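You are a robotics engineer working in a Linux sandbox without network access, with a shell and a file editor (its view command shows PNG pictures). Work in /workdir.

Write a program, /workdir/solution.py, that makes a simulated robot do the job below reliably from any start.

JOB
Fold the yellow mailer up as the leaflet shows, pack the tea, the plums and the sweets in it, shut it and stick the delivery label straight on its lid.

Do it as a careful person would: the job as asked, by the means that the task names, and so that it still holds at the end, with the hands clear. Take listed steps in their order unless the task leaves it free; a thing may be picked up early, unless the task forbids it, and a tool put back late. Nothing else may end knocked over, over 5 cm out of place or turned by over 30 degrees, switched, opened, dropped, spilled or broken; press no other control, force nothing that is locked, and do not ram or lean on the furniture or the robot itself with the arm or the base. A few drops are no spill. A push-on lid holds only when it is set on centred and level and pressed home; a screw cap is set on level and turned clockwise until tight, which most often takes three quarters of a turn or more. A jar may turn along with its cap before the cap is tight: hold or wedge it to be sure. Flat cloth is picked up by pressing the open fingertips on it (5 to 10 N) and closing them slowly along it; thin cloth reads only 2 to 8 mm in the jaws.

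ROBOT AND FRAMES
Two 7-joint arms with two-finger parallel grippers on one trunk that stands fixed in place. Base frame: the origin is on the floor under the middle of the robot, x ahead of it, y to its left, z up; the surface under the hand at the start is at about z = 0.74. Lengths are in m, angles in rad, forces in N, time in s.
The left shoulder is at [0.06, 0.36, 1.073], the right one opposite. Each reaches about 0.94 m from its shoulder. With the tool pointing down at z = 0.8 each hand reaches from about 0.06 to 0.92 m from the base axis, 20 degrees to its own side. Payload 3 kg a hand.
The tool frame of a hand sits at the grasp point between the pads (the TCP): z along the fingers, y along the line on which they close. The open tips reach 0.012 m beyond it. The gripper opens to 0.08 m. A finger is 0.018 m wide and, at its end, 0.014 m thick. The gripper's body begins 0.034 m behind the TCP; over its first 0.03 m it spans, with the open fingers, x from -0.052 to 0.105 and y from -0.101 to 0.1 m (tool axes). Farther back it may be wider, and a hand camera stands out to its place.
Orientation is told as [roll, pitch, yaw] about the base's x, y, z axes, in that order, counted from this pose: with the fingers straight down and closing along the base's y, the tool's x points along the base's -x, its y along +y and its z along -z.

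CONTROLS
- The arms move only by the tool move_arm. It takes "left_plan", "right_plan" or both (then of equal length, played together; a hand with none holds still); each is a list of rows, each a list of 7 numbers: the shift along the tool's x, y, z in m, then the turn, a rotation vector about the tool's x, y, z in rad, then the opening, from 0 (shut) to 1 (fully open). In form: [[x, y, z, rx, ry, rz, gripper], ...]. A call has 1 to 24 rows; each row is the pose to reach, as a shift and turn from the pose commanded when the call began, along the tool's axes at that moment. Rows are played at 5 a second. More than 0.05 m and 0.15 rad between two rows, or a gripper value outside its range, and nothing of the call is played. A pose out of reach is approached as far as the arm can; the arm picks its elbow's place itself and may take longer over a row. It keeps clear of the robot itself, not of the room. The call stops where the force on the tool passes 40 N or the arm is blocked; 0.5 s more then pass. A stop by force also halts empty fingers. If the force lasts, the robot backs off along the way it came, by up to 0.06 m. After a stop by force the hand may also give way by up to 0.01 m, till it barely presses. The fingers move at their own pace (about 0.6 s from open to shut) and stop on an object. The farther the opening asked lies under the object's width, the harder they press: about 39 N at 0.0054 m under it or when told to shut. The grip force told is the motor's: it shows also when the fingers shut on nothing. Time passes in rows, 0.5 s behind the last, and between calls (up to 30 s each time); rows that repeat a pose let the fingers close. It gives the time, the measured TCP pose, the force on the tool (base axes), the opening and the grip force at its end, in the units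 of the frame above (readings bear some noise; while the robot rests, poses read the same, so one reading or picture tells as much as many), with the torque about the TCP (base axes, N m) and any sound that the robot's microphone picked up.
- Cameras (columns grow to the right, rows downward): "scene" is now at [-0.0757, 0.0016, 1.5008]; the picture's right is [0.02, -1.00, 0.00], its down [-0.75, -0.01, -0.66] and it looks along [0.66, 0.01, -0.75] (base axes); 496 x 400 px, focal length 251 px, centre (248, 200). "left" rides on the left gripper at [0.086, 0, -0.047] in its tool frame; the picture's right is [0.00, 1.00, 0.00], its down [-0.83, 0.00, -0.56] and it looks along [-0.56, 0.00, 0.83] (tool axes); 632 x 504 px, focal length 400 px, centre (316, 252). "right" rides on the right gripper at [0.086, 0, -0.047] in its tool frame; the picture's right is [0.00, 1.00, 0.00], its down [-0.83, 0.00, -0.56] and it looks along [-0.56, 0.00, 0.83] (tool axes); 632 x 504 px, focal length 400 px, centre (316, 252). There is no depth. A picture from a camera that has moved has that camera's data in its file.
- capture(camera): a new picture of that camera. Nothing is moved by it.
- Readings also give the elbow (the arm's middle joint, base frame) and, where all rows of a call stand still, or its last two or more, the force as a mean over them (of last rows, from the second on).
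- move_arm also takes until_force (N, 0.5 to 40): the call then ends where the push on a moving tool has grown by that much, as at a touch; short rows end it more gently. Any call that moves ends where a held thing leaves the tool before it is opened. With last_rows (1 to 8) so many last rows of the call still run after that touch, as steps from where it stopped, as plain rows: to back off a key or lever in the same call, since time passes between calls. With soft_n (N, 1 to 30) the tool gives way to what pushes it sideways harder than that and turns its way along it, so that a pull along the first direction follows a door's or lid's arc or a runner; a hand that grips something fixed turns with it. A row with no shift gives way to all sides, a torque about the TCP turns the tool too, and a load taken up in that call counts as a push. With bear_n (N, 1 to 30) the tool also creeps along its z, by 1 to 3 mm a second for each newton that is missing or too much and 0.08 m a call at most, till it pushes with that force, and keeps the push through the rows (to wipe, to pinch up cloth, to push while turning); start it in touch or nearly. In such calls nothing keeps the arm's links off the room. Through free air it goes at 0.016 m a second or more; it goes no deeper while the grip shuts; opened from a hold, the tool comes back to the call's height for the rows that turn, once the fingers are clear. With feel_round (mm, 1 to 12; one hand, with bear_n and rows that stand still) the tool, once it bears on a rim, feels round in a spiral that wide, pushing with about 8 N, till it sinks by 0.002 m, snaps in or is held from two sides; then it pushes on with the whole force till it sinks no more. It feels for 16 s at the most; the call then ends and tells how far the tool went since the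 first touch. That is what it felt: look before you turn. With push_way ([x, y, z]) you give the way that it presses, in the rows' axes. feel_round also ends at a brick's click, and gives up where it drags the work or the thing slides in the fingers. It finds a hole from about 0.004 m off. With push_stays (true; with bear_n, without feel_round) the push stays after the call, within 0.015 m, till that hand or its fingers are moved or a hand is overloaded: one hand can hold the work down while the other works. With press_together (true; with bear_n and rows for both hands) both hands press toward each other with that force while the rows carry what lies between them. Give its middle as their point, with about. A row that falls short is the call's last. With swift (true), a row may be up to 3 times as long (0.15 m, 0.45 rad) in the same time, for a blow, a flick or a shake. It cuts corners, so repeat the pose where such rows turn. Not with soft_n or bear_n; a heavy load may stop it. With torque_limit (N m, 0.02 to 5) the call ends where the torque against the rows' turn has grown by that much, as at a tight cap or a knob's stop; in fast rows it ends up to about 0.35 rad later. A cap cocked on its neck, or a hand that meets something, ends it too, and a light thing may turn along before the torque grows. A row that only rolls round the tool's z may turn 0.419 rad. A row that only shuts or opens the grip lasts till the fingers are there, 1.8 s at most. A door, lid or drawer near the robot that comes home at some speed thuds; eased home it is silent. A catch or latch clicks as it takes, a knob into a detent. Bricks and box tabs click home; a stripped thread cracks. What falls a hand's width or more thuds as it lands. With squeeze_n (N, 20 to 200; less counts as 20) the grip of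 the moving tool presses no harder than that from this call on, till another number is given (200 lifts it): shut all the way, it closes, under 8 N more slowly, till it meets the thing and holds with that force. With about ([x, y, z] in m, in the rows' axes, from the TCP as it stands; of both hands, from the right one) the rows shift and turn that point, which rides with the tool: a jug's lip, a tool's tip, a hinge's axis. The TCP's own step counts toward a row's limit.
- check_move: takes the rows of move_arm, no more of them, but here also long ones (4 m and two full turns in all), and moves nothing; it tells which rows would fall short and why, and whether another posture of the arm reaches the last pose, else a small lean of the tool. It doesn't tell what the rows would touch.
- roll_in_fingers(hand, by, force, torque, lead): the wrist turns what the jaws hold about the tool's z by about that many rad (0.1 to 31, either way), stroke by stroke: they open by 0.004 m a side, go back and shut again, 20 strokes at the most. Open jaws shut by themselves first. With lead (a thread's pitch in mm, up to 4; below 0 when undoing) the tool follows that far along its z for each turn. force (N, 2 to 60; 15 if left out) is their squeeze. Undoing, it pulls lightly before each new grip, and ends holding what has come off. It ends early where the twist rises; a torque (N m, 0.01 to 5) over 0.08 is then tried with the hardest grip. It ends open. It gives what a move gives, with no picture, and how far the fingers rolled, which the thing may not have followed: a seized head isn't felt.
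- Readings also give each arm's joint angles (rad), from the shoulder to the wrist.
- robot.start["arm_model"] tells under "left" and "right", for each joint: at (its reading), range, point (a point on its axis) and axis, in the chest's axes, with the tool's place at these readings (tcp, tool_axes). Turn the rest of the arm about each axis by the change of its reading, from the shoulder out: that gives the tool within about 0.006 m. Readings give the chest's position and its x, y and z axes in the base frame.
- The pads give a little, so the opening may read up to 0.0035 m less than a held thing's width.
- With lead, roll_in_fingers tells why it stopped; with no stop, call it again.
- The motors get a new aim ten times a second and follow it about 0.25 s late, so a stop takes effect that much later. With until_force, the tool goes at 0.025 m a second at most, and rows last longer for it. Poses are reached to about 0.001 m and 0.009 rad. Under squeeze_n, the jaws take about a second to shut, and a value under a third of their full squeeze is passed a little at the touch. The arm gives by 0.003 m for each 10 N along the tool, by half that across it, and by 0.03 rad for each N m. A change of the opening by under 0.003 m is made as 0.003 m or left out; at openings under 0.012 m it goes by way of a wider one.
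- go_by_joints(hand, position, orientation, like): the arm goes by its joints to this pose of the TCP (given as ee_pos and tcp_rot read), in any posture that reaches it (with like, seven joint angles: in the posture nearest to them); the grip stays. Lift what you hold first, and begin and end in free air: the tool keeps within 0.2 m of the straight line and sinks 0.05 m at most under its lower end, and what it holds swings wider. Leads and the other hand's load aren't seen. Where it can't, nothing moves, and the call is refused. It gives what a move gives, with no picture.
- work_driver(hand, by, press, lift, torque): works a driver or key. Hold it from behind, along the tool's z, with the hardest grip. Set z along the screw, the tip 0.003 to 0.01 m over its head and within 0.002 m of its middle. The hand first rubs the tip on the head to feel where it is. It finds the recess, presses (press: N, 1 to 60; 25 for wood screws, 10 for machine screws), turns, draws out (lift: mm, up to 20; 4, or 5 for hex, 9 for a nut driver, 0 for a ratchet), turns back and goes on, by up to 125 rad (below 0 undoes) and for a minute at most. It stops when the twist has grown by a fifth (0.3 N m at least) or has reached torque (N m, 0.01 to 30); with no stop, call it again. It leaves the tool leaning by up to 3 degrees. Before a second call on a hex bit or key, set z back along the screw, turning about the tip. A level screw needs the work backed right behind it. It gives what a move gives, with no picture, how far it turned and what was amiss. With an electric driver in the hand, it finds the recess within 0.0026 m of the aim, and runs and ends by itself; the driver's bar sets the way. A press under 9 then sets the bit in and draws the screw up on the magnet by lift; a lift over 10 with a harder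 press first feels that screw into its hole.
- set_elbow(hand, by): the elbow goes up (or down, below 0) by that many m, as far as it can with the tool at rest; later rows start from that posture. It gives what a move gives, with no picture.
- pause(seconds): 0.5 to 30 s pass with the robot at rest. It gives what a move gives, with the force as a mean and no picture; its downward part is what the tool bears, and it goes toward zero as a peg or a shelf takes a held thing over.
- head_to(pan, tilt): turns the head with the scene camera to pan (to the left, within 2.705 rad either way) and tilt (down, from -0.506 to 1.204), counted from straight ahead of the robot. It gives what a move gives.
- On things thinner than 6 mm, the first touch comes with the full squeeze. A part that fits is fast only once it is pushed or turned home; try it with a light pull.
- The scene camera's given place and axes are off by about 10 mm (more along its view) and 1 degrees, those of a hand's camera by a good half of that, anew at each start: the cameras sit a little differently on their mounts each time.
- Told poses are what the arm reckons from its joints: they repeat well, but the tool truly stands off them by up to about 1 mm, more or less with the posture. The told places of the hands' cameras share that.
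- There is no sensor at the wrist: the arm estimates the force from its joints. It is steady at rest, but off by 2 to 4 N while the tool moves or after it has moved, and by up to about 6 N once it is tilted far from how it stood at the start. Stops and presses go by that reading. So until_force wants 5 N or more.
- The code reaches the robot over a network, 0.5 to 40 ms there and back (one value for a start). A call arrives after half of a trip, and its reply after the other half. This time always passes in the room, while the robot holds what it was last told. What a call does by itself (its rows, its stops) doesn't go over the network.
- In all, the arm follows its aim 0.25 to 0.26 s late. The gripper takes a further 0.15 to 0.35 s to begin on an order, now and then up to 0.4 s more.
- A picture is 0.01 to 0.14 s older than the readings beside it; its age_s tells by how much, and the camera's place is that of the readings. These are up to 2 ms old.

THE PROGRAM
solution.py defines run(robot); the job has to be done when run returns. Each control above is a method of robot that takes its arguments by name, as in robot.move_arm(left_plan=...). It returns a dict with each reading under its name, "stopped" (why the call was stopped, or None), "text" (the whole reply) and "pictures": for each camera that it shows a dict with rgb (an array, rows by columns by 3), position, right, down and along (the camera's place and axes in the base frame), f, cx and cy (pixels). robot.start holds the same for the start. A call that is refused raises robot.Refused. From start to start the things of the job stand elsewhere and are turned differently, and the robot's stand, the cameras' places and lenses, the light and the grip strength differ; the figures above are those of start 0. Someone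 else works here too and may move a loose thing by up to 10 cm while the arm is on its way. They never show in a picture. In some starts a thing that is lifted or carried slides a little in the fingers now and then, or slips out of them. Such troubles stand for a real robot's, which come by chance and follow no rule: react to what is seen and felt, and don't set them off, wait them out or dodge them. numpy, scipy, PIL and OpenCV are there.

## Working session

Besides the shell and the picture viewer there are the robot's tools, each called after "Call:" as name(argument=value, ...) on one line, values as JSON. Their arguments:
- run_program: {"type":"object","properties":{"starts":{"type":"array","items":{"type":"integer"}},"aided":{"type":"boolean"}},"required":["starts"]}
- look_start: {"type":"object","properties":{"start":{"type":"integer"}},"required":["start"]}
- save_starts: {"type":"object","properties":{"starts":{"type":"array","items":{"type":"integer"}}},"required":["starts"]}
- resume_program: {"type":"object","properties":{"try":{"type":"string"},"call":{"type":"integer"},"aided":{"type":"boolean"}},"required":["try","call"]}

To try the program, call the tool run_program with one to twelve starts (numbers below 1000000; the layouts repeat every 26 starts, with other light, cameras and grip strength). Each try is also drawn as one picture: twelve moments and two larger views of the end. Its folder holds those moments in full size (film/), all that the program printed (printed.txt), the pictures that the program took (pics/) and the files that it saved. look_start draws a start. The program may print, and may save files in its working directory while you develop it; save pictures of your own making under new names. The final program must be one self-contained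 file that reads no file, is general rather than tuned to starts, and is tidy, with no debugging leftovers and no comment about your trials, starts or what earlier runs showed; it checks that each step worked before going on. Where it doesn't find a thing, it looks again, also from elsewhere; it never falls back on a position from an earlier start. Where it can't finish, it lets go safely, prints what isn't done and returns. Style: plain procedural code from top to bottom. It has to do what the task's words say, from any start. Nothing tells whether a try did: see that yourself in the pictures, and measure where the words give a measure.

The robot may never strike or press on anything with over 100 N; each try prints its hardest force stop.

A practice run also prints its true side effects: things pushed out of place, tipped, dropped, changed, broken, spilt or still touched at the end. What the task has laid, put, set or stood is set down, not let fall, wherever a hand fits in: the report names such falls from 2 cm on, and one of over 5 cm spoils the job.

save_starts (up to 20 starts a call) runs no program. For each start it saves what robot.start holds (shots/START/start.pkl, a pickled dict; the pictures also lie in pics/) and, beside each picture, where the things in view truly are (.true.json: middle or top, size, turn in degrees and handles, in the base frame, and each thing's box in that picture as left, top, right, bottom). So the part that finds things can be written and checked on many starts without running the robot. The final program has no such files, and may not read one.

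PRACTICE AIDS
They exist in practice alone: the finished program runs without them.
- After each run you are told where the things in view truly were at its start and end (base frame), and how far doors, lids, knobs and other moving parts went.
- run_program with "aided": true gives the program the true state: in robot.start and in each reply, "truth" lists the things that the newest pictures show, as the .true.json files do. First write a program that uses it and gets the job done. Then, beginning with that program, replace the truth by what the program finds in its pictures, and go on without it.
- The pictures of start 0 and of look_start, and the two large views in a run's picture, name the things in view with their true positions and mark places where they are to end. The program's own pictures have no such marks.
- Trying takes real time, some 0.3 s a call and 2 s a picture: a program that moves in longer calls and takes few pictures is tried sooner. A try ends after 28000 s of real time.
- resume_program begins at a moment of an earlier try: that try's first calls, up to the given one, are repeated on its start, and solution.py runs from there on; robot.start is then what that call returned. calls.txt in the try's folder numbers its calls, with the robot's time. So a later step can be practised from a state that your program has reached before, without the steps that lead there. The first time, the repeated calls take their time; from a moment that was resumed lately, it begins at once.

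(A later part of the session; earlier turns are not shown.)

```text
truly, parts that move: yellow mailer right lid wing turns from 90 (shut) to 0 (open) degrees: 0 at the start, 0 to 165.9 on the way, 93.3 at the end; yellow mailer right back ear turns from 90 (shut) to 0 (open) degrees: 0 at the start, 0 to 161.4 on the way, 90 at the end; yellow mailer left front ear turns from 90 (shut) to 0 (open) degrees: -0 at the start, -0 to 158.5 on the way, 89.5 at the end; yellow mailer lid turns from 90 (shut) to 0 (open) degrees: -0 at the start, -6.5 to 91.5 on the way, 91.5 at the end; yellow mailer tuck flap turns from 90 (shut) to 0 (open) degrees: -0 at the start, -0 to 111.8 on the way, 88.1 at the end; yellow mailer back wall turns from 90 (shut) to 0 (open) degrees: -0 at the start, -0 to 92.4 on the way, 90.9 at the end; yellow mailer left inner wall turns from 90 (shut) to 0 (open) degrees: 0 at the start, 0 to 140.2 on the way, 89.2 at the end; yellow mailer right outer wall turns from 90 (shut) to 0 (open) degrees: -0 at the start, -0.4 to 90.6 on the way, 89.6 at the end
The mailer is folded, packed, shut and labelled.

start 527: the program ran to its end; ended at 1070 s after 584 calls; force stops 1, the hardest at 48 N; side effects: none; picture: runs/083_start527/film.png
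truly, at the start (base frame, m): yellow mailer middle [0.483, -0.07, 0.741], turned -92.0 degrees; tea middle [0.6, 0.191, 0.752], turned 150.0 degrees; yellow mailer inside top [0.487, -0.07, 0.743], turned -92.0 degrees; plums middle [0.604, 0.305, 0.751], turned 93.0 degrees; sweets middle [0.434, 0.243, 0.749], turned 127.0 degrees; delivery label middle [0.54, -0.504, 0.815], turned -68.0 degrees; yellow mailer right outer wall middle [0.478, -0.199, 0.741], turned to -0.0 degrees (shut 90.0, open 0.0); yellow mailer right wall top middle [0.477, -0.233, 0.741], turned to 0.0 degrees (shut 90.0, open 0.0); yellow mailer right inner wall middle [0.475, -0.266, 0.741], turned to 0.0 degrees (shut 90.0, open 0.0); yellow mailer right back ear middle [0.565, -0.194, 0.741], turned to 0.0 degrees (shut 90.0, open 0.0); yellow mailer right front ear middle [0.392, -0.187, 0.741], turned to -0.0 degrees (shut 90.0, open 0.0); yellow mailer back wall middle [0.571, -0.073, 0.741], turned to -0.0 degrees (shut 90.0, open 0.0); yellow mailer right lid wing middle [0.654, -0.186, 0.741], turned to 0.0 degrees (shut 90.0, open 0.0); yellow mailer front wall middle [0.395, -0.066, 0.741], turned to 0.0 degrees (shut 90.0, open 0.0); yellow mailer left inner wall middle [0.491, 0.126, 0.741], turned to 0.0 degrees (shut 90.0, open 0.0); yellow mailer left wall top middle [0.489, 0.093, 0.741], turned to 0.0 degrees (shut 90.0, open 0.0)
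truly, at the end (base frame, m): delivery label middle [0.597, -0.042, 0.802], turned -106.0 degrees; yellow mailer left wall top middle [0.628, 0.069, 0.803], turned to 89.5 degrees (shut 90.0, open 0.0); yellow mailer right wall top middle [0.578, -0.114, 0.802], turned to 92.8 degrees (shut 90.0, open 0.0); yellow mailer left outer wall middle [0.629, 0.073, 0.772], turned to 89.5 degrees (shut 90.0, open 0.0); yellow mailer left lid wing middle [0.627, 0.061, 0.778], turned to 90.7 degrees (shut 90.0, open 0.0); yellow mailer left inner wall middle [0.627, 0.066, 0.773], turned to 89.8 degrees (shut 90.0, open 0.0); yellow mailer right outer wall middle [0.577, -0.118, 0.772], turned to 89.6 degrees (shut 90.0, open 0.0); yellow mailer right lid wing middle [0.581, -0.107, 0.778], turned to 89.0 degrees (shut 90.0, open 0.0); yellow mailer right inner wall middle [0.579, -0.111, 0.772], turned to 86.5 degrees (shut 90.0, open 0.0); yellow mailer lid middle [0.604, -0.023, 0.8], turned to 91.5 degrees (shut 90.0, open 0.0); yellow mailer front wall middle [0.547, -0.008, 0.772], turned to 89.4 degrees (shut 90.0, open 0.0); yellow mailer tuck flap middle [0.55, -0.008, 0.771], turned to 88.1 degrees (shut 90.0, open 0.0); label feeder middle [0.58, -0.488, 0.777], turned -68.0 degrees; yellow mailer back wall middle [0.658, -0.037, 0.772], turned to 90.9 degrees (shut 90.0, open 0.0); leaflet middle [0.898, 0.002, 0.873], turned -99.0 degrees
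truly, parts that move: yellow mailer right outer wall turns from 90 (shut) to 0 (open) degrees: -0 at the start, -0.7 to 90.6 on the way, 89.6 at the end; yellow mailer right wall top turns from 90 (shut) to 0 (open) degrees: 0 at the start, -0.3 to 94 on the way, 92.8 at the end; yellow mailer right inner wall turns from 90 (shut) to 0 (open) degrees: 0 at the start, 0 to 140.8 on the way, 86.5 at the end; yellow mailer right back ear turns from 90 (shut) to 0 (open) degrees: 0 at the start, 0 to 158.7 on the way, 89.5 at the end; yellow mailer right front ear turns from 90 (shut) to 0 (open) degrees: -0 at the start, -0 to 159.5 on the way, 89.5 at the end; yellow mailer back wall turns from 90 (shut) to 0 (open) degrees: -0 at the start, -0 to 92.4 on the way, 90.9 at the end; yellow mailer right lid wing turns from 90 (shut) to 0 (open) degrees: 0 at the start, 0 to 166.2 on the way, 89 at the end; yellow mailer front wall turns from 90 (shut) to 0 (open) degrees: 0 at the start, 0 to 127.4 on the way, 89.4 at the end
Once more, as stopped in row 10 (left hand): the force on the tool passed its limit at 48 N (the readings are from after the stop); the commanded pose is now the measured one.
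The mailer is folded, packed, shut and labelled.

start 528: the program ran to its end; ended at 965 s after 540 calls; force stops 0; side effects: none; picture: runs/083_start528/film.png
truly, at the start (base frame, m): yellow mailer middle [0.391, -0.046, 0.741], turned -86.0 degrees; tea middle [0.548, 0.181, 0.752], turned -66.0 degrees; yellow mailer inside top [0.395, -0.046, 0.743], turned -86.0 degrees; plums middle [0.53, 0.3, 0.751], turned 154.0 degrees; sweets middle [0.663, 0.198, 0.749], turned -20.0 degrees; delivery label middle [0.514, -0.402, 0.815], turned -69.0 degrees; yellow mailer right back ear middle [0.485, -0.16, 0.741], turned to 0.0 degrees (shut 90.0, open 0.0); yellow mailer right lid wing middle [0.573, -0.144, 0.741], turned to 0.0 degrees (shut 90.0, open 0.0); label feeder middle [0.554, -0.386, 0.777], turned -69.0 degrees; yellow mailer right wall top middle [0.402, -0.208, 0.741], turned to 0.0 degrees (shut 90.0, open 0.0); yellow mailer right inner wall middle [0.404, -0.242, 0.741], turned to 0.0 degrees (shut 90.0, open 0.0); yellow mailer right outer wall middle [0.399, -0.175, 0.741], turned to -0.0 degrees (shut 90.0, open 0.0); yellow mailer left lid wing middle [0.559, 0.075, 0.741], turned to 0.0 degrees (shut 90.0, open 0.0); yellow mailer back wall middle [0.479, -0.04, 0.741], turned to -0.0 degrees (shut 90.0, open 0.0); yellow mailer lid middle [0.565, -0.035, 0.741], turned to -0.0 degrees (shut 90.0, open 0.0); yellow mailer left back ear middle [0.47, 0.08, 0.741], turned to 0.0 degrees (shut 90.0, open 0.0)
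truly, at the end (base frame, m): delivery label middle [0.535, 0.077, 0.802], turned -96.0 degrees; yellow mailer right wall top middle [0.529, 0.003, 0.802], turned to 90.8 degrees (shut 90.0, open 0.0); yellow mailer left wall top middle [0.55, 0.192, 0.802], turned to 90.6 degrees (shut 90.0, open 0.0); yellow mailer right outer wall middle [0.528, 0.0, 0.772], turned to 89.5 degrees (shut 90.0, open 0.0); yellow mailer left outer wall middle [0.55, 0.196, 0.772], turned to 89.5 degrees (shut 90.0, open 0.0); yellow mailer right lid wing middle [0.531, 0.012, 0.778], turned to 93.4 degrees (shut 90.0, open 0.0); yellow mailer left lid wing middle [0.55, 0.183, 0.778], turned to 92.2 degrees (shut 90.0, open 0.0); yellow mailer right inner wall middle [0.529, 0.007, 0.772], turned to 88.6 degrees (shut 90.0, open 0.0); yellow mailer left inner wall middle [0.549, 0.189, 0.772], turned to 88.7 degrees (shut 90.0, open 0.0); yellow mailer lid middle [0.54, 0.098, 0.8], turned to 91.5 degrees (shut 90.0, open 0.0); yellow mailer front wall middle [0.482, 0.104, 0.772], turned to 89.4 degrees (shut 90.0, open 0.0); yellow mailer tuck flap middle [0.485, 0.104, 0.771], turned to 88.1 degrees (shut 90.0, open 0.0); label feeder middle [0.554, -0.386, 0.777], turned -69.0 degrees; yellow mailer back wall middle [0.596, 0.091, 0.772], turned to 90.9 degrees (shut 90.0, open 0.0)
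truly, parts that move: yellow mailer right back ear turns from 90 (shut) to 0 (open) degrees: 0 at the start, 0 to 160 on the way, 90 at the end; yellow mailer right lid wing turns from 90 (shut) to 0 (open) degrees: 0 at the start, 0 to 163.9 on the way, 93.4 at the end; yellow mailer right wall top turns from 90 (shut) to 0 (open) degrees: 0 at the start, -0.3 to 92.1 on the way, 90.8 at the end; yellow mailer right inner wall turns from 90 (shut) to 0 (open) degrees: 0 at the start, 0 to 139.6 on the way, 88.6 at the end; yellow mailer right outer wall turns from 90 (shut) to 0 (open) degrees: -0 at the start, -0.8 to 90.6 on the way, 89.5 at the end; yellow mailer left lid wing turns from 90 (shut) to 0 (open) degrees: 0 at the start, 0 to 165.3 on the way, 92.2 at the end; yellow mailer back wall turns from 90 (shut) to 0 (open) degrees: -0 at the start, -0 to 92.4 on the way, 90.9 at the end; yellow mailer lid turns from 90 (shut) to 0 (open) degrees: -0 at the start, -6.2 to 91.5 on the way, 91.5 at the end
The mailer is folded, packed, shut and labelled.

start 530: the program ran to its end; ended at 1259 s after 712 calls; force stops 0; side effects: none; picture: runs/083_start530/film.png
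truly, at the start (base frame, m): yellow mailer middle [0.539, 0.039, 0.741], turned 131.0 degrees; tea middle [0.676, 0.331, 0.752], turned -56.0 degrees; yellow mailer inside top [0.536, 0.036, 0.743], turned 131.0 degrees; plums middle [0.456, 0.452, 0.751], turned -52.0 degrees; sweets middle [0.387, 0.307, 0.749], turned -126.0 degrees; delivery label middle [0.487, -0.322, 0.815], turned -120.0 degrees; yellow mailer left inner wall middle [0.667, -0.11, 0.741], turned to 0.0 degrees (shut 90.0, open 0.0); yellow mailer left wall top middle [0.646, -0.084, 0.741], turned to 0.0 degrees (shut 90.0, open 0.0); yellow mailer left outer wall middle [0.623, -0.059, 0.741], turned to -0.0 degrees (shut 90.0, open 0.0); yellow mailer left back ear middle [0.552, -0.109, 0.741], turned to 0.0 degrees (shut 90.0, open 0.0); yellow mailer left front ear middle [0.683, 0.004, 0.741], turned to -0.0 degrees (shut 90.0, open 0.0); yellow mailer right front ear middle [0.526, 0.187, 0.741], turned to -0.0 degrees (shut 90.0, open 0.0); yellow mailer left lid wing middle [0.478, -0.159, 0.741], turned to 0.0 degrees (shut 90.0, open 0.0); yellow mailer right inner wall middle [0.411, 0.187, 0.741], turned to 0.0 degrees (shut 90.0, open 0.0); label feeder middle [0.525, -0.344, 0.777], turned -120.0 degrees; yellow mailer right wall top middle [0.433, 0.162, 0.741], turned to 0.0 degrees (shut 90.0, open 0.0)
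truly, at the end (base frame, m): delivery label middle [0.558, 0.129, 0.802], turned -102.0 degrees; yellow mailer right wall top middle [0.544, 0.056, 0.802], turned to 91.2 degrees (shut 90.0, open 0.0); yellow mailer left wall top middle [0.586, 0.241, 0.802], turned to 92.8 degrees (shut 90.0, open 0.0); yellow mailer right outer wall middle [0.543, 0.052, 0.772], turned to 89.6 degrees (shut 90.0, open 0.0); yellow mailer left outer wall middle [0.587, 0.245, 0.772], turned to 89.6 degrees (shut 90.0, open 0.0); yellow mailer left lid wing middle [0.585, 0.232, 0.778], turned to 91.6 degrees (shut 90.0, open 0.0); yellow mailer right lid wing middle [0.547, 0.065, 0.778], turned to 93.2 degrees (shut 90.0, open 0.0); yellow mailer right inner wall middle [0.545, 0.059, 0.772], turned to 88.1 degrees (shut 90.0, open 0.0); yellow mailer left inner wall middle [0.586, 0.238, 0.772], turned to 86.5 degrees (shut 90.0, open 0.0); yellow mailer lid middle [0.566, 0.148, 0.8], turned to 91.5 degrees (shut 90.0, open 0.0); yellow mailer front wall middle [0.509, 0.161, 0.772], turned to 89.4 degrees (shut 90.0, open 0.0); yellow mailer tuck flap middle [0.512, 0.161, 0.771], turned to 88.1 degrees (shut 90.0, open 0.0); yellow mailer back wall middle [0.621, 0.136, 0.772], turned to 90.9 degrees (shut 90.0, open 0.0); label feeder middle [0.525, -0.343, 0.777], turned -120.0 degrees
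truly, parts that move: yellow mailer left inner wall turns from 90 (shut) to 0 (open) degrees: 0 at the start, -1.2 to 102.3 on the way, 86.5 at the end; yellow mailer left wall top turns from 90 (shut) to 0 (open) degrees: 0 at the start, -0.3 to 94.3 on the way, 92.8 at the end; yellow mailer left outer wall turns from 90 (shut) to 0 (open) degrees: -0 at the start, -1.3 to 90.4 on the way, 89.6 at the end; yellow mailer left back ear turns from 90 (shut) to 0 (open) degrees: 0 at the start, -0.4 to 162 on the way, 90 at the end; yellow mailer left front ear turns from 90 (shut) to 0 (open) degrees: -0 at the start, -0 to 162.6 on the way, 89.5 at the end; yellow mailer right front ear turns from 90 (shut) to 0 (open) degrees: -0 at the start, -0 to 158.6 on the way, 89.5 at the end; yellow mailer left lid wing turns from 90 (shut) to 0 (open) degrees: 0 at the start, 0 to 163.9 on the way, 91.6 at the end; yellow mailer right inner wall turns from 90 (shut) to 0 (open) degrees: 0 at the start, 0 to 140 on the way, 88.1 at the end
Once more, as stopped in row 6 (right hand): the force on the tool changed by as much as was asked; the commanded pose now lies on the row's line, as far along as the tool got.
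Once more, as the walls were not drawn upright.
Once more, as the carton slipped out of the fingers.
The mailer is folded, packed, shut and labelled.

start 531: the program ran to its end; ended at 1086 s after 588 calls; force stops 0; side effects: none; picture: runs/083_start531/film.png
truly, at the start (base frame, m): yellow mailer middle [0.477, 0.037, 0.741], turned -5.0 degrees; tea middle [0.606, 0.427, 0.752], turned 107.0 degrees; yellow mailer inside top [0.478, 0.041, 0.743], turned -5.0 degrees; plums middle [0.432, 0.382, 0.751], turned 36.0 degrees; sweets middle [0.439, 0.477, 0.749], turned -82.0 degrees; delivery label middle [0.474, -0.246, 0.815], turned -98.0 degrees; yellow mailer front wall middle [0.47, -0.05, 0.741], turned to 0.0 degrees (shut 90.0, open 0.0); yellow mailer right front ear middle [0.59, -0.059, 0.741], turned to -0.0 degrees (shut 90.0, open 0.0); label feeder middle [0.516, -0.252, 0.777], turned -98.0 degrees; yellow mailer right outer wall middle [0.606, 0.026, 0.741], turned to -0.0 degrees (shut 90.0, open 0.0); yellow mailer right wall top middle [0.64, 0.024, 0.741], turned to 0.0 degrees (shut 90.0, open 0.0); yellow mailer left front ear middle [0.35, -0.04, 0.741], turned to -0.0 degrees (shut 90.0, open 0.0); yellow mailer right inner wall middle [0.673, 0.021, 0.741], turned to 0.0 degrees (shut 90.0, open 0.0); yellow mailer left outer wall middle [0.349, 0.047, 0.741], turned to -0.0 degrees (shut 90.0, open 0.0); yellow mailer back wall middle [0.484, 0.125, 0.741], turned to -0.0 degrees (shut 90.0, open 0.0); yellow mailer right back ear middle [0.604, 0.113, 0.741], turned to 0.0 degrees (shut 90.0, open 0.0)
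truly, at the end (base frame, m): yellow mailer middle [0.552, 0.218, 0.741], turned -117.0 degrees; tea middle [0.576, 0.258, 0.755], turned 63.0 degrees; yellow mailer inside top [0.555, 0.216, 0.743], turned -117.0 degrees; plums middle [0.531, 0.167, 0.754], turned 64.0 degrees; sweets middle [0.553, 0.214, 0.752], turned -118.0 degrees; delivery label middle [0.474, -0.246, 0.815], turned -98.0 degrees; yellow mailer right lid wing middle [0.547, 0.126, 0.86], turned to 97.3 degrees (shut 90.0, open 0.0); yellow mailer left lid wing middle [0.654, 0.288, 0.859], turned to 1.2 degrees (shut 90.0, open 0.0); yellow mailer right wall top middle [0.508, 0.133, 0.802], turned to 92.5 degrees (shut 90.0, open 0.0); yellow mailer left wall top middle [0.595, 0.302, 0.803], turned to 89.8 degrees (shut 90.0, open 0.0); yellow mailer tuck flap middle [0.607, 0.189, 0.941], turned to 0.0 degrees (shut 90.0, open 0.0); yellow mailer left front ear middle [0.567, 0.317, 0.771], turned to 89.5 degrees (shut 90.0, open 0.0); yellow mailer right outer wall middle [0.507, 0.13, 0.772], turned to 89.5 degrees (shut 90.0, open 0.0); yellow mailer right front ear middle [0.48, 0.148, 0.771], turned to 89.5 degrees (shut 90.0, open 0.0); yellow mailer left outer wall middle [0.597, 0.305, 0.772], turned to 89.5 degrees (shut 90.0, open 0.0); yellow mailer right inner wall middle [0.51, 0.136, 0.772], turned to 86.8 degrees (shut 90.0, open 0.0)
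truly, parts that move: yellow mailer front wall turns from 90 (shut) to 0 (open) degrees: 0 at the start, 0 to 131.3 on the way, 89.5 at the end; yellow mailer right front ear turns from 90 (shut) to 0 (open) degrees: -0 at the start, -0 to 159.4 on the way, 89.5 at the end; yellow mailer right outer wall turns from 90 (shut) to 0 (open) degrees: -0 at the start, -0 to 90.5 on the way, 89.5 at the end; yellow mailer right wall top turns from 90 (shut) to 0 (open) degrees: 0 at the start, -0.3 to 94.1 on the way, 92.5 at the end; yellow mailer left front ear turns from 90 (shut) to 0 (open) degrees: -0 at the start, -0 to 166.1 on the way, 89.5 at the end; yellow mailer right inner wall turns from 90 (shut) to 0 (open) degrees: 0 at the start, 0 to 138.7 on the way, 86.8 at the end; yellow mailer left outer wall turns from 90 (shut) to 0 (open) degrees: -0 at the start, -1.3 to 90.5 on the way, 89.5 at the end; yellow mailer back wall turns from 90 (shut) to 0 (open) degrees: -0 at the start, -0 to 92.4 on the way, 89.5 at the end
Once more, as the tabs did not click home.
Once more, as a wing of the lid sprang back.
Not done: folding the wings of the lid and all that follows it, as row 1 steps farther than a row can; nothing moved.

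start 532: the program ran to its end; ended at 1122 s after 640 calls; force stops 1, the hardest at 42 N; side effects: none; picture: runs/083_start532/film.png
truly, at the start (base frame, m): yellow mailer middle [0.612, -0.054, 0.741], turned 80.0 degrees; tea middle [0.471, 0.28, 0.752], turned -9.0 degrees; yellow mailer inside top [0.608, -0.054, 0.743], turned 80.0 degrees; plums middle [0.495, 0.19, 0.751], turned 83.0 degrees; sweets middle [0.594, 0.286, 0.749], turned -129.0 degrees; delivery label middle [0.646, -0.343, 0.815], turned -112.0 degrees; label feeder middle [0.686, -0.359, 0.777], turned -112.0 degrees; yellow mailer left inner wall middle [0.577, -0.248, 0.741], turned to 0.0 degrees (shut 90.0, open 0.0); yellow mailer left front ear middle [0.676, -0.188, 0.741], turned to -0.0 degrees (shut 90.0, open 0.0); yellow mailer left wall top middle [0.583, -0.215, 0.741], turned to 0.0 degrees (shut 90.0, open 0.0); yellow mailer left outer wall middle [0.589, -0.181, 0.741], turned to -0.0 degrees (shut 90.0, open 0.0); yellow mailer left back ear middle [0.505, -0.158, 0.741], turned to 0.0 degrees (shut 90.0, open 0.0); yellow mailer front wall middle [0.698, -0.07, 0.741], turned to 0.0 degrees (shut 90.0, open 0.0); yellow mailer right inner wall middle [0.647, 0.139, 0.741], turned to 0.0 degrees (shut 90.0, open 0.0); yellow mailer back wall middle [0.525, -0.039, 0.741], turned to -0.0 degrees (shut 90.0, open 0.0); yellow mailer right lid wing middle [0.459, 0.084, 0.741], turned to 0.0 degrees (shut 90.0, open 0.0)
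truly, at the end (base frame, m): delivery label middle [0.534, 0.08, 0.802], turned -96.0 degrees; yellow mailer left wall top middle [0.548, 0.194, 0.803], turned to 90.4 degrees (shut 90.0, open 0.0); yellow mailer right wall top middle [0.528, 0.005, 0.802], turned to 91.8 degrees (shut 90.0, open 0.0); yellow mailer left outer wall middle [0.548, 0.198, 0.772], turned to 89.5 degrees (shut 90.0, open 0.0); yellow mailer right outer wall middle [0.527, 0.002, 0.772], turned to 89.6 degrees (shut 90.0, open 0.0); yellow mailer left lid wing middle [0.548, 0.185, 0.778], turned to 93.9 degrees (shut 90.0, open 0.0); yellow mailer right lid wing middle [0.53, 0.015, 0.778], turned to 94.9 degrees (shut 90.0, open 0.0); yellow mailer left inner wall middle [0.548, 0.191, 0.772], turned to 89.0 degrees (shut 90.0, open 0.0); yellow mailer right inner wall middle [0.528, 0.009, 0.772], turned to 87.5 degrees (shut 90.0, open 0.0); yellow mailer lid middle [0.539, 0.1, 0.8], turned to 91.5 degrees (shut 90.0, open 0.0); yellow mailer front wall middle [0.48, 0.106, 0.772], turned to 89.4 degrees (shut 90.0, open 0.0); yellow mailer tuck flap middle [0.483, 0.106, 0.771], turned to 88.1 degrees (shut 90.0, open 0.0); yellow mailer back wall middle [0.595, 0.094, 0.772], turned to 90.9 degrees (shut 90.0, open 0.0); label feeder middle [0.686, -0.359, 0.777], turned -112.0 degrees
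truly, parts that move: yellow mailer left inner wall turns from 90 (shut) to 0 (open) degrees: 0 at the start, 0 to 140.6 on the way, 89 at the end; yellow mailer left front ear turns from 90 (shut) to 0 (open) degrees: -0 at the start, -0 to 161 on the way, 89.5 at the end; yellow mailer left wall top turns from 90 (shut) to 0 (open) degrees: 0 at the start, -0.3 to 91.8 on the way, 90.4 at the end; yellow mailer left outer wall turns from 90 (shut) to 0 (open) degrees: -0 at the start, -0 to 90.5 on the way, 89.5 at the end; yellow mailer left back ear turns from 90 (shut) to 0 (open) degrees: 0 at the start, 0 to 162.6 on the way, 90 at the end; yellow mailer front wall turns from 90 (shut) to 0 (open) degrees: 0 at the start, 0 to 130 on the way, 89.4 at the end; yellow mailer right inner wall turns from 90 (shut) to 0 (open) degrees: 0 at the start, 0 to 139.3 on the way, 87.5 at the end; yellow mailer back wall turns from 90 (shut) to 0 (open) degrees: -0 at the start, -0 to 92.4 on the way, 90.9 at the end
Once more, as stopped in row 1 (left hand): the force on the tool passed its limit at 42 N (the readings are from after the stop); the commanded pose is now the measured one.
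The mailer is folded, packed, shut and labelled.

start 534: the program ran to its end; ended at 1053 s after 586 calls; force stops 0; side effects: none; picture: runs/083_start534/film.png
truly, at the start (base frame, m): yellow mailer middle [0.586, -0.004, 0.741], turned -12.0 degrees; tea middle [0.605, 0.339, 0.752], turned 104.0 degrees; yellow mailer inside top [0.586, 0.0, 0.743], turned -12.0 degrees; plums middle [0.594, 0.431, 0.751], turned -55.0 degrees; sweets middle [0.401, 0.226, 0.749], turned 57.0 degrees; delivery label middle [0.599, -0.348, 0.815], turned -59.0 degrees; yellow mailer tuck flap middle [0.64, 0.248, 0.741], turned to -0.0 degrees (shut 90.0, open 0.0); yellow mailer left lid wing middle [0.516, 0.191, 0.741], turned to 0.0 degrees (shut 90.0, open 0.0); yellow mailer lid middle [0.622, 0.167, 0.741], turned to -0.0 degrees (shut 90.0, open 0.0); yellow mailer front wall middle [0.567, -0.089, 0.741], turned to 0.0 degrees (shut 90.0, open 0.0); yellow mailer left front ear middle [0.45, -0.063, 0.741], turned to -0.0 degrees (shut 90.0, open 0.0); label feeder middle [0.636, -0.326, 0.777], turned -59.0 degrees; yellow mailer right front ear middle [0.685, -0.114, 0.741], turned to -0.0 degrees (shut 90.0, open 0.0); yellow mailer right lid wing middle [0.73, 0.144, 0.741], turned to 0.0 degrees (shut 90.0, open 0.0); yellow mailer back wall middle [0.604, 0.082, 0.741], turned to -0.0 degrees (shut 90.0, open 0.0); yellow mailer left back ear middle [0.486, 0.106, 0.741], turned to 0.0 degrees (shut 90.0, open 0.0)
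truly, at the end (base frame, m): delivery label middle [0.562, 0.104, 0.802], turned -101.0 degrees; yellow mailer left wall top middle [0.585, 0.216, 0.802], turned to 91.5 degrees (shut 90.0, open 0.0); yellow mailer right wall top middle [0.55, 0.029, 0.802], turned to 91.2 degrees (shut 90.0, open 0.0); yellow mailer left outer wall middle [0.586, 0.22, 0.772], turned to 89.6 degrees (shut 90.0, open 0.0); yellow mailer right outer wall middle [0.549, 0.026, 0.772], turned to 89.6 degrees (shut 90.0, open 0.0); yellow mailer left lid wing middle [0.584, 0.207, 0.778], turned to 93.1 degrees (shut 90.0, open 0.0); yellow mailer right lid wing middle [0.552, 0.038, 0.778], turned to 93.3 degrees (shut 90.0, open 0.0); yellow mailer left inner wall middle [0.585, 0.213, 0.772], turned to 87.9 degrees (shut 90.0, open 0.0); yellow mailer right inner wall middle [0.55, 0.033, 0.772], turned to 88.1 degrees (shut 90.0, open 0.0); yellow mailer lid middle [0.568, 0.123, 0.8], turned to 91.5 degrees (shut 90.0, open 0.0); yellow mailer front wall middle [0.511, 0.134, 0.772], turned to 89.4 degrees (shut 90.0, open 0.0); yellow mailer tuck flap middle [0.514, 0.133, 0.771], turned to 88.1 degrees (shut 90.0, open 0.0); yellow mailer back wall middle [0.624, 0.112, 0.772], turned to 90.9 degrees (shut 90.0, open 0.0); label feeder middle [0.636, -0.326, 0.777], turned -59.0 degrees
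truly, parts that move: yellow mailer tuck flap turns from 90 (shut) to 0 (open) degrees: -0 at the start, -0 to 115.8 on the way, 88.1 at the end; yellow mailer left lid wing turns from 90 (shut) to 0 (open) degrees: 0 at the start, 0 to 164.1 on the way, 93.1 at the end; yellow mailer lid turns from 90 (shut) to 0 (open) degrees: -0 at the start, -6.3 to 91.5 on the way, 91.5 at the end; yellow mailer front wall turns from 90 (shut) to 0 (open) degrees: 0 at the start, 0 to 129.6 on the way, 89.4 at the end; yellow mailer left front ear turns from 90 (shut) to 0 (open) degrees: -0 at the start, -0 to 160.7 on the way, 89.5 at the end; yellow mailer right front ear turns from 90 (shut) to 0 (open) degrees: -0 at the start, -0 to 161.6 on the way, 89.5 at the end; yellow mailer right lid wing turns from 90 (shut) to 0 (open) degrees: 0 at the start, 0 to 163.9 on the way, 93.3 at the end; yellow mailer back wall turns from 90 (shut) to 0 (open) degrees: -0 at the start, -0 to 92.4 on the way, 90.9 at the end
Once more, as the carton slipped out of the fingers.
The mailer is folded, packed, shut and labelled.

start 535: the program ran to its end; ended at 992 s after 547 calls; force stops 0; side effects: none; picture: runs/083_start535/film.png
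truly, at the start (base frame, m): yellow mailer middle [0.609, -0.11, 0.741], turned -44.0 degrees; tea middle [0.726, 0.251, 0.752], turned 62.0 degrees; yellow mailer inside top [0.612, -0.107, 0.743], turned -44.0 degrees; plums middle [0.503, 0.144, 0.751], turned 53.0 degrees; sweets middle [0.607, 0.185, 0.749], turned -176.0 degrees; delivery label middle [0.461, -0.5, 0.815], turned -68.0 degrees; yellow mailer right front ear middle [0.636, -0.256, 0.741], turned to -0.0 degrees (shut 90.0, open 0.0); yellow mailer right outer wall middle [0.702, -0.199, 0.741], turned to -0.0 degrees (shut 90.0, open 0.0); yellow mailer right wall top middle [0.726, -0.222, 0.741], turned to 0.0 degrees (shut 90.0, open 0.0); yellow mailer front wall middle [0.548, -0.173, 0.741], turned to 0.0 degrees (shut 90.0, open 0.0); yellow mailer right inner wall middle [0.75, -0.246, 0.741], turned to 0.0 degrees (shut 90.0, open 0.0); yellow mailer right back ear middle [0.756, -0.131, 0.741], turned to 0.0 degrees (shut 90.0, open 0.0); label feeder middle [0.501, -0.484, 0.777], turned -68.0 degrees; yellow mailer back wall middle [0.67, -0.046, 0.741], turned to -0.0 degrees (shut 90.0, open 0.0); yellow mailer left lid wing middle [0.651, 0.093, 0.741], turned to 0.0 degrees (shut 90.0, open 0.0); yellow mailer left front ear middle [0.462, -0.089, 0.741], turned to -0.0 degrees (shut 90.0, open 0.0)
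truly, at the end (base frame, m): delivery label middle [0.542, -0.003, 0.802], turned -91.0 degrees; yellow mailer right wall top middle [0.542, -0.077, 0.803], turned to 90.0 degrees (shut 90.0, open 0.0); yellow mailer left wall top middle [0.543, 0.114, 0.802], turned to 91.7 degrees (shut 90.0, open 0.0); yellow mailer right outer wall middle [0.542, -0.08, 0.772], turned to 89.5 degrees (shut 90.0, open 0.0); yellow mailer left outer wall middle [0.543, 0.117, 0.772], turned to 89.6 degrees (shut 90.0, open 0.0); yellow mailer left lid wing middle [0.544, 0.105, 0.778], turned to 90.8 degrees (shut 90.0, open 0.0); yellow mailer right lid wing middle [0.543, -0.067, 0.778], turned to 93.1 degrees (shut 90.0, open 0.0); yellow mailer right inner wall middle [0.542, -0.073, 0.773], turned to 89.3 degrees (shut 90.0, open 0.0); yellow mailer left inner wall middle [0.543, 0.11, 0.772], turned to 87.6 degrees (shut 90.0, open 0.0); yellow mailer lid middle [0.543, 0.019, 0.8], turned to 91.5 degrees (shut 90.0, open 0.0); yellow mailer front wall middle [0.484, 0.019, 0.772], turned to 89.4 degrees (shut 90.0, open 0.0); yellow mailer tuck flap middle [0.488, 0.019, 0.771], turned to 88.1 degrees (shut 90.0, open 0.0); label feeder middle [0.501, -0.484, 0.777], turned -68.0 degrees; yellow mailer back wall middle [0.599, 0.018, 0.772], turned to 90.9 degrees (shut 90.0, open 0.0)
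truly, parts that move: yellow mailer right front ear turns from 90 (shut) to 0 (open) degrees: -0 at the start, -0 to 158.5 on the way, 89.5 at the end; yellow mailer right outer wall turns from 90 (shut) to 0 (open) degrees: -0 at the start, -1.1 to 90.6 on the way, 89.5 at the end; yellow mailer right wall top turns from 90 (shut) to 0 (open) degrees: 0 at the start, -0.3 to 91.3 on the way, 90 at the end; yellow mailer front wall turns from 90 (shut) to 0 (open) degrees: 0 at the start, 0 to 128.1 on the way, 89.4 at the end; yellow mailer right inner wall turns from 90 (shut) to 0 (open) degrees: 0 at the start, 0 to 140.2 on the way, 89.3 at the end; yellow mailer right back ear turns from 90 (shut) to 0 (open) degrees: 0 at the start, 0 to 161.2 on the way, 90 at the end; yellow mailer back wall turns from 90 (shut) to 0 (open) degrees: -0 at the start, -0 to 92.4 on the way, 90.9 at the end; yellow mailer left lid wing turns from 90 (shut) to 0 (open) degrees: 0 at the start, 0 to 164.7 on the way, 90.8 at the end
The mailer is folded, packed, shut and labelled.

start 537: the program ran to its end; ended at 1018 s after 560 calls; force stops 0; side effects: none; picture: runs/083_start537/film.png
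truly, at the start (base frame, m): yellow mailer middle [0.4, 0.154, 0.741], turned -102.0 degrees; tea middle [0.542, 0.491, 0.752], turned -177.0 degrees; yellow mailer inside top [0.404, 0.153, 0.743], turned -102.0 degrees; plums middle [0.387, 0.509, 0.751], turned 171.0 degrees; sweets middle [0.637, 0.387, 0.749], turned -130.0 degrees; delivery label middle [0.423, -0.104, 0.815], turned -121.0 degrees; yellow mailer right back ear middle [0.461, 0.019, 0.741], turned to 0.0 degrees (shut 90.0, open 0.0); yellow mailer right lid wing middle [0.549, 0.012, 0.741], turned to 0.0 degrees (shut 90.0, open 0.0); yellow mailer back wall middle [0.486, 0.136, 0.741], turned to -0.0 degrees (shut 90.0, open 0.0); yellow mailer right outer wall middle [0.374, 0.028, 0.741], turned to -0.0 degrees (shut 90.0, open 0.0); yellow mailer lid middle [0.571, 0.119, 0.741], turned to -0.0 degrees (shut 90.0, open 0.0); label feeder middle [0.459, -0.127, 0.777], turned -121.0 degrees; yellow mailer right wall top middle [0.367, -0.006, 0.741], turned to 0.0 degrees (shut 90.0, open 0.0); yellow mailer right inner wall middle [0.361, -0.038, 0.741], turned to 0.0 degrees (shut 90.0, open 0.0); yellow mailer tuck flap middle [0.652, 0.102, 0.741], turned to -0.0 degrees (shut 90.0, open 0.0); yellow mailer right front ear middle [0.291, 0.053, 0.741], turned to -0.0 degrees (shut 90.0, open 0.0)
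truly, at the end (base frame, m): delivery label middle [0.445, 0.303, 0.802], turned -114.0 degrees; yellow mailer right wall top middle [0.416, 0.232, 0.802], turned to 92.0 degrees (shut 90.0, open 0.0); yellow mailer left wall top middle [0.494, 0.406, 0.803], turned to 89.7 degrees (shut 90.0, open 0.0); yellow mailer right outer wall middle [0.415, 0.229, 0.772], turned to 89.6 degrees (shut 90.0, open 0.0); yellow mailer right lid wing middle [0.421, 0.24, 0.778], turned to 92.6 degrees (shut 90.0, open 0.0); yellow mailer right inner wall middle [0.418, 0.236, 0.772], turned to 87.3 degrees (shut 90.0, open 0.0); yellow mailer left outer wall middle [0.496, 0.409, 0.772], turned to 89.5 degrees (shut 90.0, open 0.0); yellow mailer left lid wing middle [0.491, 0.398, 0.778], turned to 91.7 degrees (shut 90.0, open 0.0); yellow mailer left inner wall middle [0.493, 0.403, 0.773], turned to 89.6 degrees (shut 90.0, open 0.0); yellow mailer lid middle [0.456, 0.319, 0.8], turned to 91.4 degrees (shut 90.0, open 0.0); yellow mailer front wall middle [0.402, 0.343, 0.772], turned to 89.4 degrees (shut 90.0, open 0.0); yellow mailer tuck flap middle [0.405, 0.342, 0.771], turned to 88.2 degrees (shut 90.0, open 0.0); yellow mailer back wall middle [0.507, 0.296, 0.772], turned to 91.0 degrees (shut 90.0, open 0.0); label feeder middle [0.459, -0.127, 0.777], turned -121.0 degrees
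truly, parts that move: yellow mailer right back ear turns from 90 (shut) to 0 (open) degrees: 0 at the start, 0 to 159.8 on the way, 90 at the end; yellow mailer right lid wing turns from 90 (shut) to 0 (open) degrees: 0 at the start, 0 to 164 on the way, 92.6 at the end; yellow mailer back wall turns from 90 (shut) to 0 (open) degrees: -0 at the start, -0 to 92.4 on the way, 91 at the end; yellow mailer right outer wall turns from 90 (shut) to 0 (open) degrees: -0 at the start, -0 to 90.5 on the way, 89.6 at the end; yellow mailer lid turns from 90 (shut) to 0 (open) degrees: -0 at the start, -6.6 to 91.5 on the way, 91.4 at the end; yellow mailer right wall top turns from 90 (shut) to 0 (open) degrees: 0 at the start, -0.2 to 93.3 on the way, 92 at the end; yellow mailer right inner wall turns from 90 (shut) to 0 (open) degrees: 0 at the start, 0 to 140.1 on the way, 87.3 at the end; yellow mailer tuck flap turns from 90 (shut) to 0 (open) degrees: -0 at the start, -0 to 115.3 on the way, 88.2 at the end
The mailer is folded, packed, shut and labelled.

start 539: the program ran to its end; ended at 994 s after 556 calls; force stops 0; side effects: none; picture: runs/083_start539/film.png
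truly, at the start (base frame, m): yellow mailer middle [0.465, -0.029, 0.741], turned -21.0 degrees; tea middle [0.754, 0.251, 0.752], turned 4.0 degrees; yellow mailer inside top [0.466, -0.025, 0.743], turned -21.0 degrees; plums middle [0.486, 0.389, 0.751], turned -47.0 degrees; sweets middle [0.369, 0.36, 0.749], turned -176.0 degrees; delivery label middle [0.534, -0.358, 0.815], turned -75.0 degrees; yellow mailer right inner wall middle [0.648, -0.098, 0.741], turned to 0.0 degrees (shut 90.0, open 0.0); yellow mailer right wall top middle [0.617, -0.086, 0.741], turned to 0.0 degrees (shut 90.0, open 0.0); yellow mailer right outer wall middle [0.586, -0.074, 0.741], turned to -0.0 degrees (shut 90.0, open 0.0); yellow mailer right front ear middle [0.547, -0.152, 0.741], turned to -0.0 degrees (shut 90.0, open 0.0); label feeder middle [0.576, -0.347, 0.777], turned -75.0 degrees; yellow mailer right back ear middle [0.608, 0.01, 0.741], turned to 0.0 degrees (shut 90.0, open 0.0); leaflet middle [0.927, -0.045, 0.873], turned -87.0 degrees; yellow mailer front wall middle [0.434, -0.111, 0.741], turned to 0.0 degrees (shut 90.0, open 0.0); yellow mailer right lid wing middle [0.63, 0.096, 0.741], turned to 0.0 degrees (shut 90.0, open 0.0); yellow mailer tuck flap middle [0.556, 0.212, 0.741], turned to -0.0 degrees (shut 90.0, open 0.0)
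truly, at the end (base frame, m): delivery label middle [0.52, 0.08, 0.802], turned -109.0 degrees; yellow mailer left wall top middle [0.558, 0.191, 0.802], turned to 90.6 degrees (shut 90.0, open 0.0); yellow mailer right wall top middle [0.498, 0.01, 0.802], turned to 92.9 degrees (shut 90.0, open 0.0); yellow mailer left outer wall middle [0.559, 0.194, 0.772], turned to 89.5 degrees (shut 90.0, open 0.0); yellow mailer right outer wall middle [0.497, 0.007, 0.772], turned to 89.6 degrees (shut 90.0, open 0.0); yellow mailer left lid wing middle [0.556, 0.182, 0.778], turned to 92.5 degrees (shut 90.0, open 0.0); yellow mailer right lid wing middle [0.502, 0.018, 0.778], turned to 92.5 degrees (shut 90.0, open 0.0); yellow mailer left inner wall middle [0.557, 0.187, 0.772], turned to 88.8 degrees (shut 90.0, open 0.0); yellow mailer right inner wall middle [0.5, 0.013, 0.772], turned to 86.4 degrees (shut 90.0, open 0.0); yellow mailer lid middle [0.529, 0.1, 0.8], turned to 91.5 degrees (shut 90.0, open 0.0); yellow mailer front wall middle [0.473, 0.118, 0.772], turned to 89.4 degrees (shut 90.0, open 0.0); yellow mailer tuck flap middle [0.476, 0.117, 0.771], turned to 88.1 degrees (shut 90.0, open 0.0); yellow mailer back wall middle [0.582, 0.082, 0.772], turned to 90.9 degrees (shut 90.0, open 0.0); label feeder middle [0.576, -0.347, 0.777], turned -74.0 degrees
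truly, parts that move: yellow mailer right inner wall turns from 90 (shut) to 0 (open) degrees: 0 at the start, 0 to 139.8 on the way, 86.4 at the end; yellow mailer right wall top turns from 90 (shut) to 0 (open) degrees: 0 at the start, -0.3 to 94.1 on the way, 92.9 at the end; yellow mailer right outer wall turns from 90 (shut) to 0 (open) degrees: -0 at the start, -0.9 to 90.6 on the way, 89.6 at the end; yellow mailer right front ear turns from 90 (shut) to 0 (open) degrees: -0 at the start, -0 to 160.8 on the way, 89.5 at the end; yellow mailer right back ear turns from 90 (shut) to 0 (open) degrees: 0 at the start, 0 to 161.3 on the way, 90 at the end; yellow mailer front wall turns from 90 (shut) to 0 (open) degrees: 0 at the start, 0 to 130.5 on the way, 89.4 at the end; yellow mailer right lid wing turns from 90 (shut) to 0 (open) degrees: 0 at the start, 0 to 163.5 on the way, 92.5 at the end; yellow mailer tuck flap turns from 90 (shut) to 0 (open) degrees: -0 at the start, -0 to 113.9 on the way, 88.1 at the end
Once more, as the carton slipped out of the fingers.
The mailer is folded, packed, shut and labelled.
```

```bash
cd /workdir; for d in runs/083_*; do echo "== $d"; grep -hE "SPREAD|tray .*sweets|on carton|drawn in|FAILED|STOP|REFUSED|TEXT" $d/log.txt | grep -v "left the tool" | cut -c1-170 | uniq; done
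```

```text
== runs/083_start520
   SPREAD 0.027
    tray tea[-60, 1, 15] plums[63, 2, 14] sweets[2, 2, 12]
t765 c419 on carton: M[1,-1,-0]t0 | l[2,0,2]w0.0 
t767 c420 drawn in: M[1,-1,-0]t0 | l[3,0,4]w0.0 
    tray tea[-60, 1, 15] plums[56, 1, 14] sweets[2, 2, 12]
t778 c425 on carton: M[1,-1,-0]t0 | l[1,0,2]w0.0 
t780 c426 drawn in: M[1,-1,-0]t0 | l[-1,2,3]w0.2 
    tray tea[-52, 1, 15] plums[56, 1, 14] sweets[2, 2, 12]
== runs/083_start522
   SPREAD 0.012
    tray tea[-45, 3, 15] plums[48, 4, 14] sweets[2, 4, 12]
== runs/083_start525
   SPREAD 0.012
    tray tea[-46, 2, 15] plums[48, 3, 14] sweets[2, 2, 12]
== runs/083_start527
   SPREAD 0.027
    tray tea[-59, 3, 15] plums[65, 2, 14] sweets[2, 7, 12]
t773 c424 on carton: M[1,0,-0]t0 | l[3,3,1]w0.0 
t775 c425 drawn in: M[1,0,-0]t0 | l[4,2,1]w0.0 
    tray tea[-59, 3, 15] plums[55, 1, 14] sweets[2, 7, 12]
t786 c430 on carton: M[1,0,-0]t0 | l[1,2,3]w0.0 
t788 c431 drawn in: M[1,0,-0]t0 | l[-2,1,5]w0.0 
    tray tea[-51, 4, 15] plums[56, 1, 14] sweets[2, 7, 12]
   STOP 494 stopped in row 10 (left hand): the force on the tool passed its limit at 48 N (the readings are from after the
   FAILED shut_lid () Failed('stopped in row 10 (left hand): the force on the tool passed its limit at 48 N (the readings are from after the stop); the commanded pose is 
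== runs/083_start528
   SPREAD 0.012
    tray tea[-45, 1, 15] plums[47, 1, 14] sweets[1, 2, 12]
== runs/083_start530
   FAILED fold_side_wall (1,) Failed("stopped in row 6 (right hand): the force on the tool changed by as much as was asked; the commanded pose now lies on the row's line,
   FAILED fold_side_wall (1,) Failed('the walls were not drawn upright')
   FAILED pack_carton ('tea',) Failed('the carton slipped out of the fingers')
   SPREAD 0.012
    tray tea[-48, 6, 15] plums[47, 7, 14] sweets[1, 5, 12]
== runs/083_start531
   FAILED fold_side_wall (1,) Failed('the tabs did not click home')
   SPREAD 0.027
    tray tea[-61, 1, 15] plums[63, 3, 14] sweets[1, 2, 12]
t932 c511 on carton: M[-6,-1,-1]t0 Rtop=93 Rinn=87 | l[0,0,1]w0.0 
t934 c512 drawn in: M[-6,-1,-1]t0 | l[1,0,3]w0.0 
    tray tea[-65, 3, 15] plums[49, 4, 14] sweets[-3, 2, 12]
t945 c517 on carton: M[-6,-1,-1]t0 | l[1,0,2]w0.0 
t948 c518 drawn in: M[-6,-1,-1]t0 | l[-2,0,3]w0.0 
    tray tea[-52, 3, 15] plums[49, 4, 14] sweets[-3, 2, 12]
   FAILED fold_wing (1,) Failed('a wing of the lid sprang back')
   TEXT 581 left hand out of reach, approached as far as the arm can: row 23 (row 23: the arm is stretched; short by 0.012 m and 0.105 rad)
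   REFUSED 582 move_arm row 1 steps farther than a row can; nothing moved
   TEXT 583 left hand out of reach, approached as far as the arm can: row 2 (row 2: the arm is stretched; short by 0.007 m and 0.0 rad)
== runs/083_start532
   STOP 237 stopped in row 1 (left hand): the force on the tool passed its limit at 42 N (the readings are from after the 
   FAILED raise_back_wall () Failed('stopped in row 1 (left hand): the force on the tool passed its limit at 42 N (the readings are from after the stop); the commanded po
   SPREAD 0.012
    tray tea[-46, 2, 15] plums[47, 1, 14] sweets[3, 2, 12]
== runs/083_start534
   FAILED pack_carton ('tea',) Failed('the carton slipped out of the fingers')
   SPREAD 0.012
    tray tea[-45, 3, 15] plums[48, 5, 14] sweets[2, 5, 12]
== runs/083_start535
   SPREAD 0.027
    tray tea[-60, 4, 15] plums[62, 3, 14] sweets[2, 2, 12]
t730 c405 on carton: M[-0,-0,-0]t0 | l[2,1,0]w1.1 
t732 c406 drawn in: M[-0,-0,-0]t0 | l[1,1,2]w0.0 
    tray tea[-52, 5, 15] plums[62, 3, 14] sweets[3, 2, 12]
t744 c411 on carton: M[1,-0,-0]t0 | l[1,-1,0]w0.0 
t746 c412 drawn in: M[1,-0,-0]t0 | l[5,-1,2]w0.0 
    tray tea[-51, 4, 15] plums[56, 4, 14] sweets[3, 2, 12]
== runs/083_start537
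   REFUSED 229 go_by_joints it found no way there; nothing moved
   REFUSED 258 go_by_joints it found no way there; nothing moved
   SPREAD 0.012
    tray tea[-46, 3, 15] plums[48, 2, 14] sweets[2, 4, 12]
   TEXT 449 right hand out of reach, approached as far as the arm can: row 3 (row 3: joint 5 at its end (1 is at the shoulder); short by 0.009 m and 0.0 rad)
   TEXT 505 right hand out of reach, approached as far as the arm can: row 5 (row 5: joint 5 at its end (1 is at the shoulder); short by 0.008 m and 0.0 rad)
== runs/083_start539
   FAILED pack_carton ('plums',) Failed('the carton slipped out of the fingers')
   SPREAD 0.012
    tray tea[-45, 2, 15] plums[47, 1, 14] sweets[1, 1, 12]
```

```bash
cd /workdir; sed -n '/DONE making room/,$p' runs/083_start531/log.txt | cut -c1-250; grep -m1 '^plan' runs/083_start531/log.txt
```

```text
t958 c527 DONE making room for the wings of the lid
t971 c534 LOOK2 fit0.98 at 0.552 0.219 -117 err[1.5,-0.1,0.3]  || 
t981 c537 stage 5: M[1,-1,-0]t0 Rwin=26 | l[0,-2,24]w59.5 r[4,0,0]w39.7 
t983 c538 stage 11: M[1,-1,-0]t1 Ltop=90 Rwin=90 | l[-1,-2,23]w59.7 r[3,0,-3]w55.1 
t985 c539 stage 20: M[1,-1,-0]t0 lid=-2 Rwin=166 | l[1,-2,23]w59.5 r[2,-2,-2]w11.6 
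t997 c545 LOOK2 fit1.00 at 0.552 0.219 -117 err[1.2,0.0,0.5] lid=-1-1 Rwin=94-76 || Rwin=94
   FAILED fold_wing (1,) Failed('a wing of the lid sprang back')
t997 c546 at failure: M[1,-1,-0]t0 | l[1,-2,24]w59.5 
t1004 c552 LOOK3 fit0.98 at 0.552 0.219 -117 err[1.0,-0.7,0.5] lid=-1-1 Rwin=94+4 || 
t1018 c559 LOOK2 fit0.99 at 0.552 0.219 -117 err[1.1,0.2,0.4]  || 
t1028 c562 stage 5: M[1,-1,-0]t0 | l[2,-3,23]w59.7 r[2,-1,-2]w39.9 
t1030 c563 stage 11: M[1,-1,-0]t0 | l[1,-3,24]w59.7 r[3,-1,-2]w54.0 
t1032 c564 stage 20: M[1,-1,-0]t0 Rwin=165 | l[1,-3,24]w59.7 r[1,-2,-1]w12.2 
t1044 c570 LOOK2 fit0.99 at 0.552 0.219 -117 err[1.0,-0.3,0.2] lid=-1-1 Rwin=97-1 || Rwin=97
t1044 c570 DONE folding the wings of the lid
t1065 c580 LOOK2 fit1.00 at 0.552 0.219 -117 err[0.7,-1.3,0.4]  || 
   TEXT 581 left hand out of reach, approached as far as the arm can: row 23 (row 23: the arm is stretched; short by 0.012 m and 0.105 rad)
   REFUSED 582 move_arm row 1 steps farther than a row can; nothing moved
   TEXT 583 left hand out of reach, approached as far as the arm can: row 2 (row 2: the arm is stretched; short by 0.007 m and 0.0 rad)
plan 6.64 1 -1 [  0.389   0.12  -90.   ] [  0.45   0.16 -84.  ] [   0.555    0.22  -114.   ]
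```

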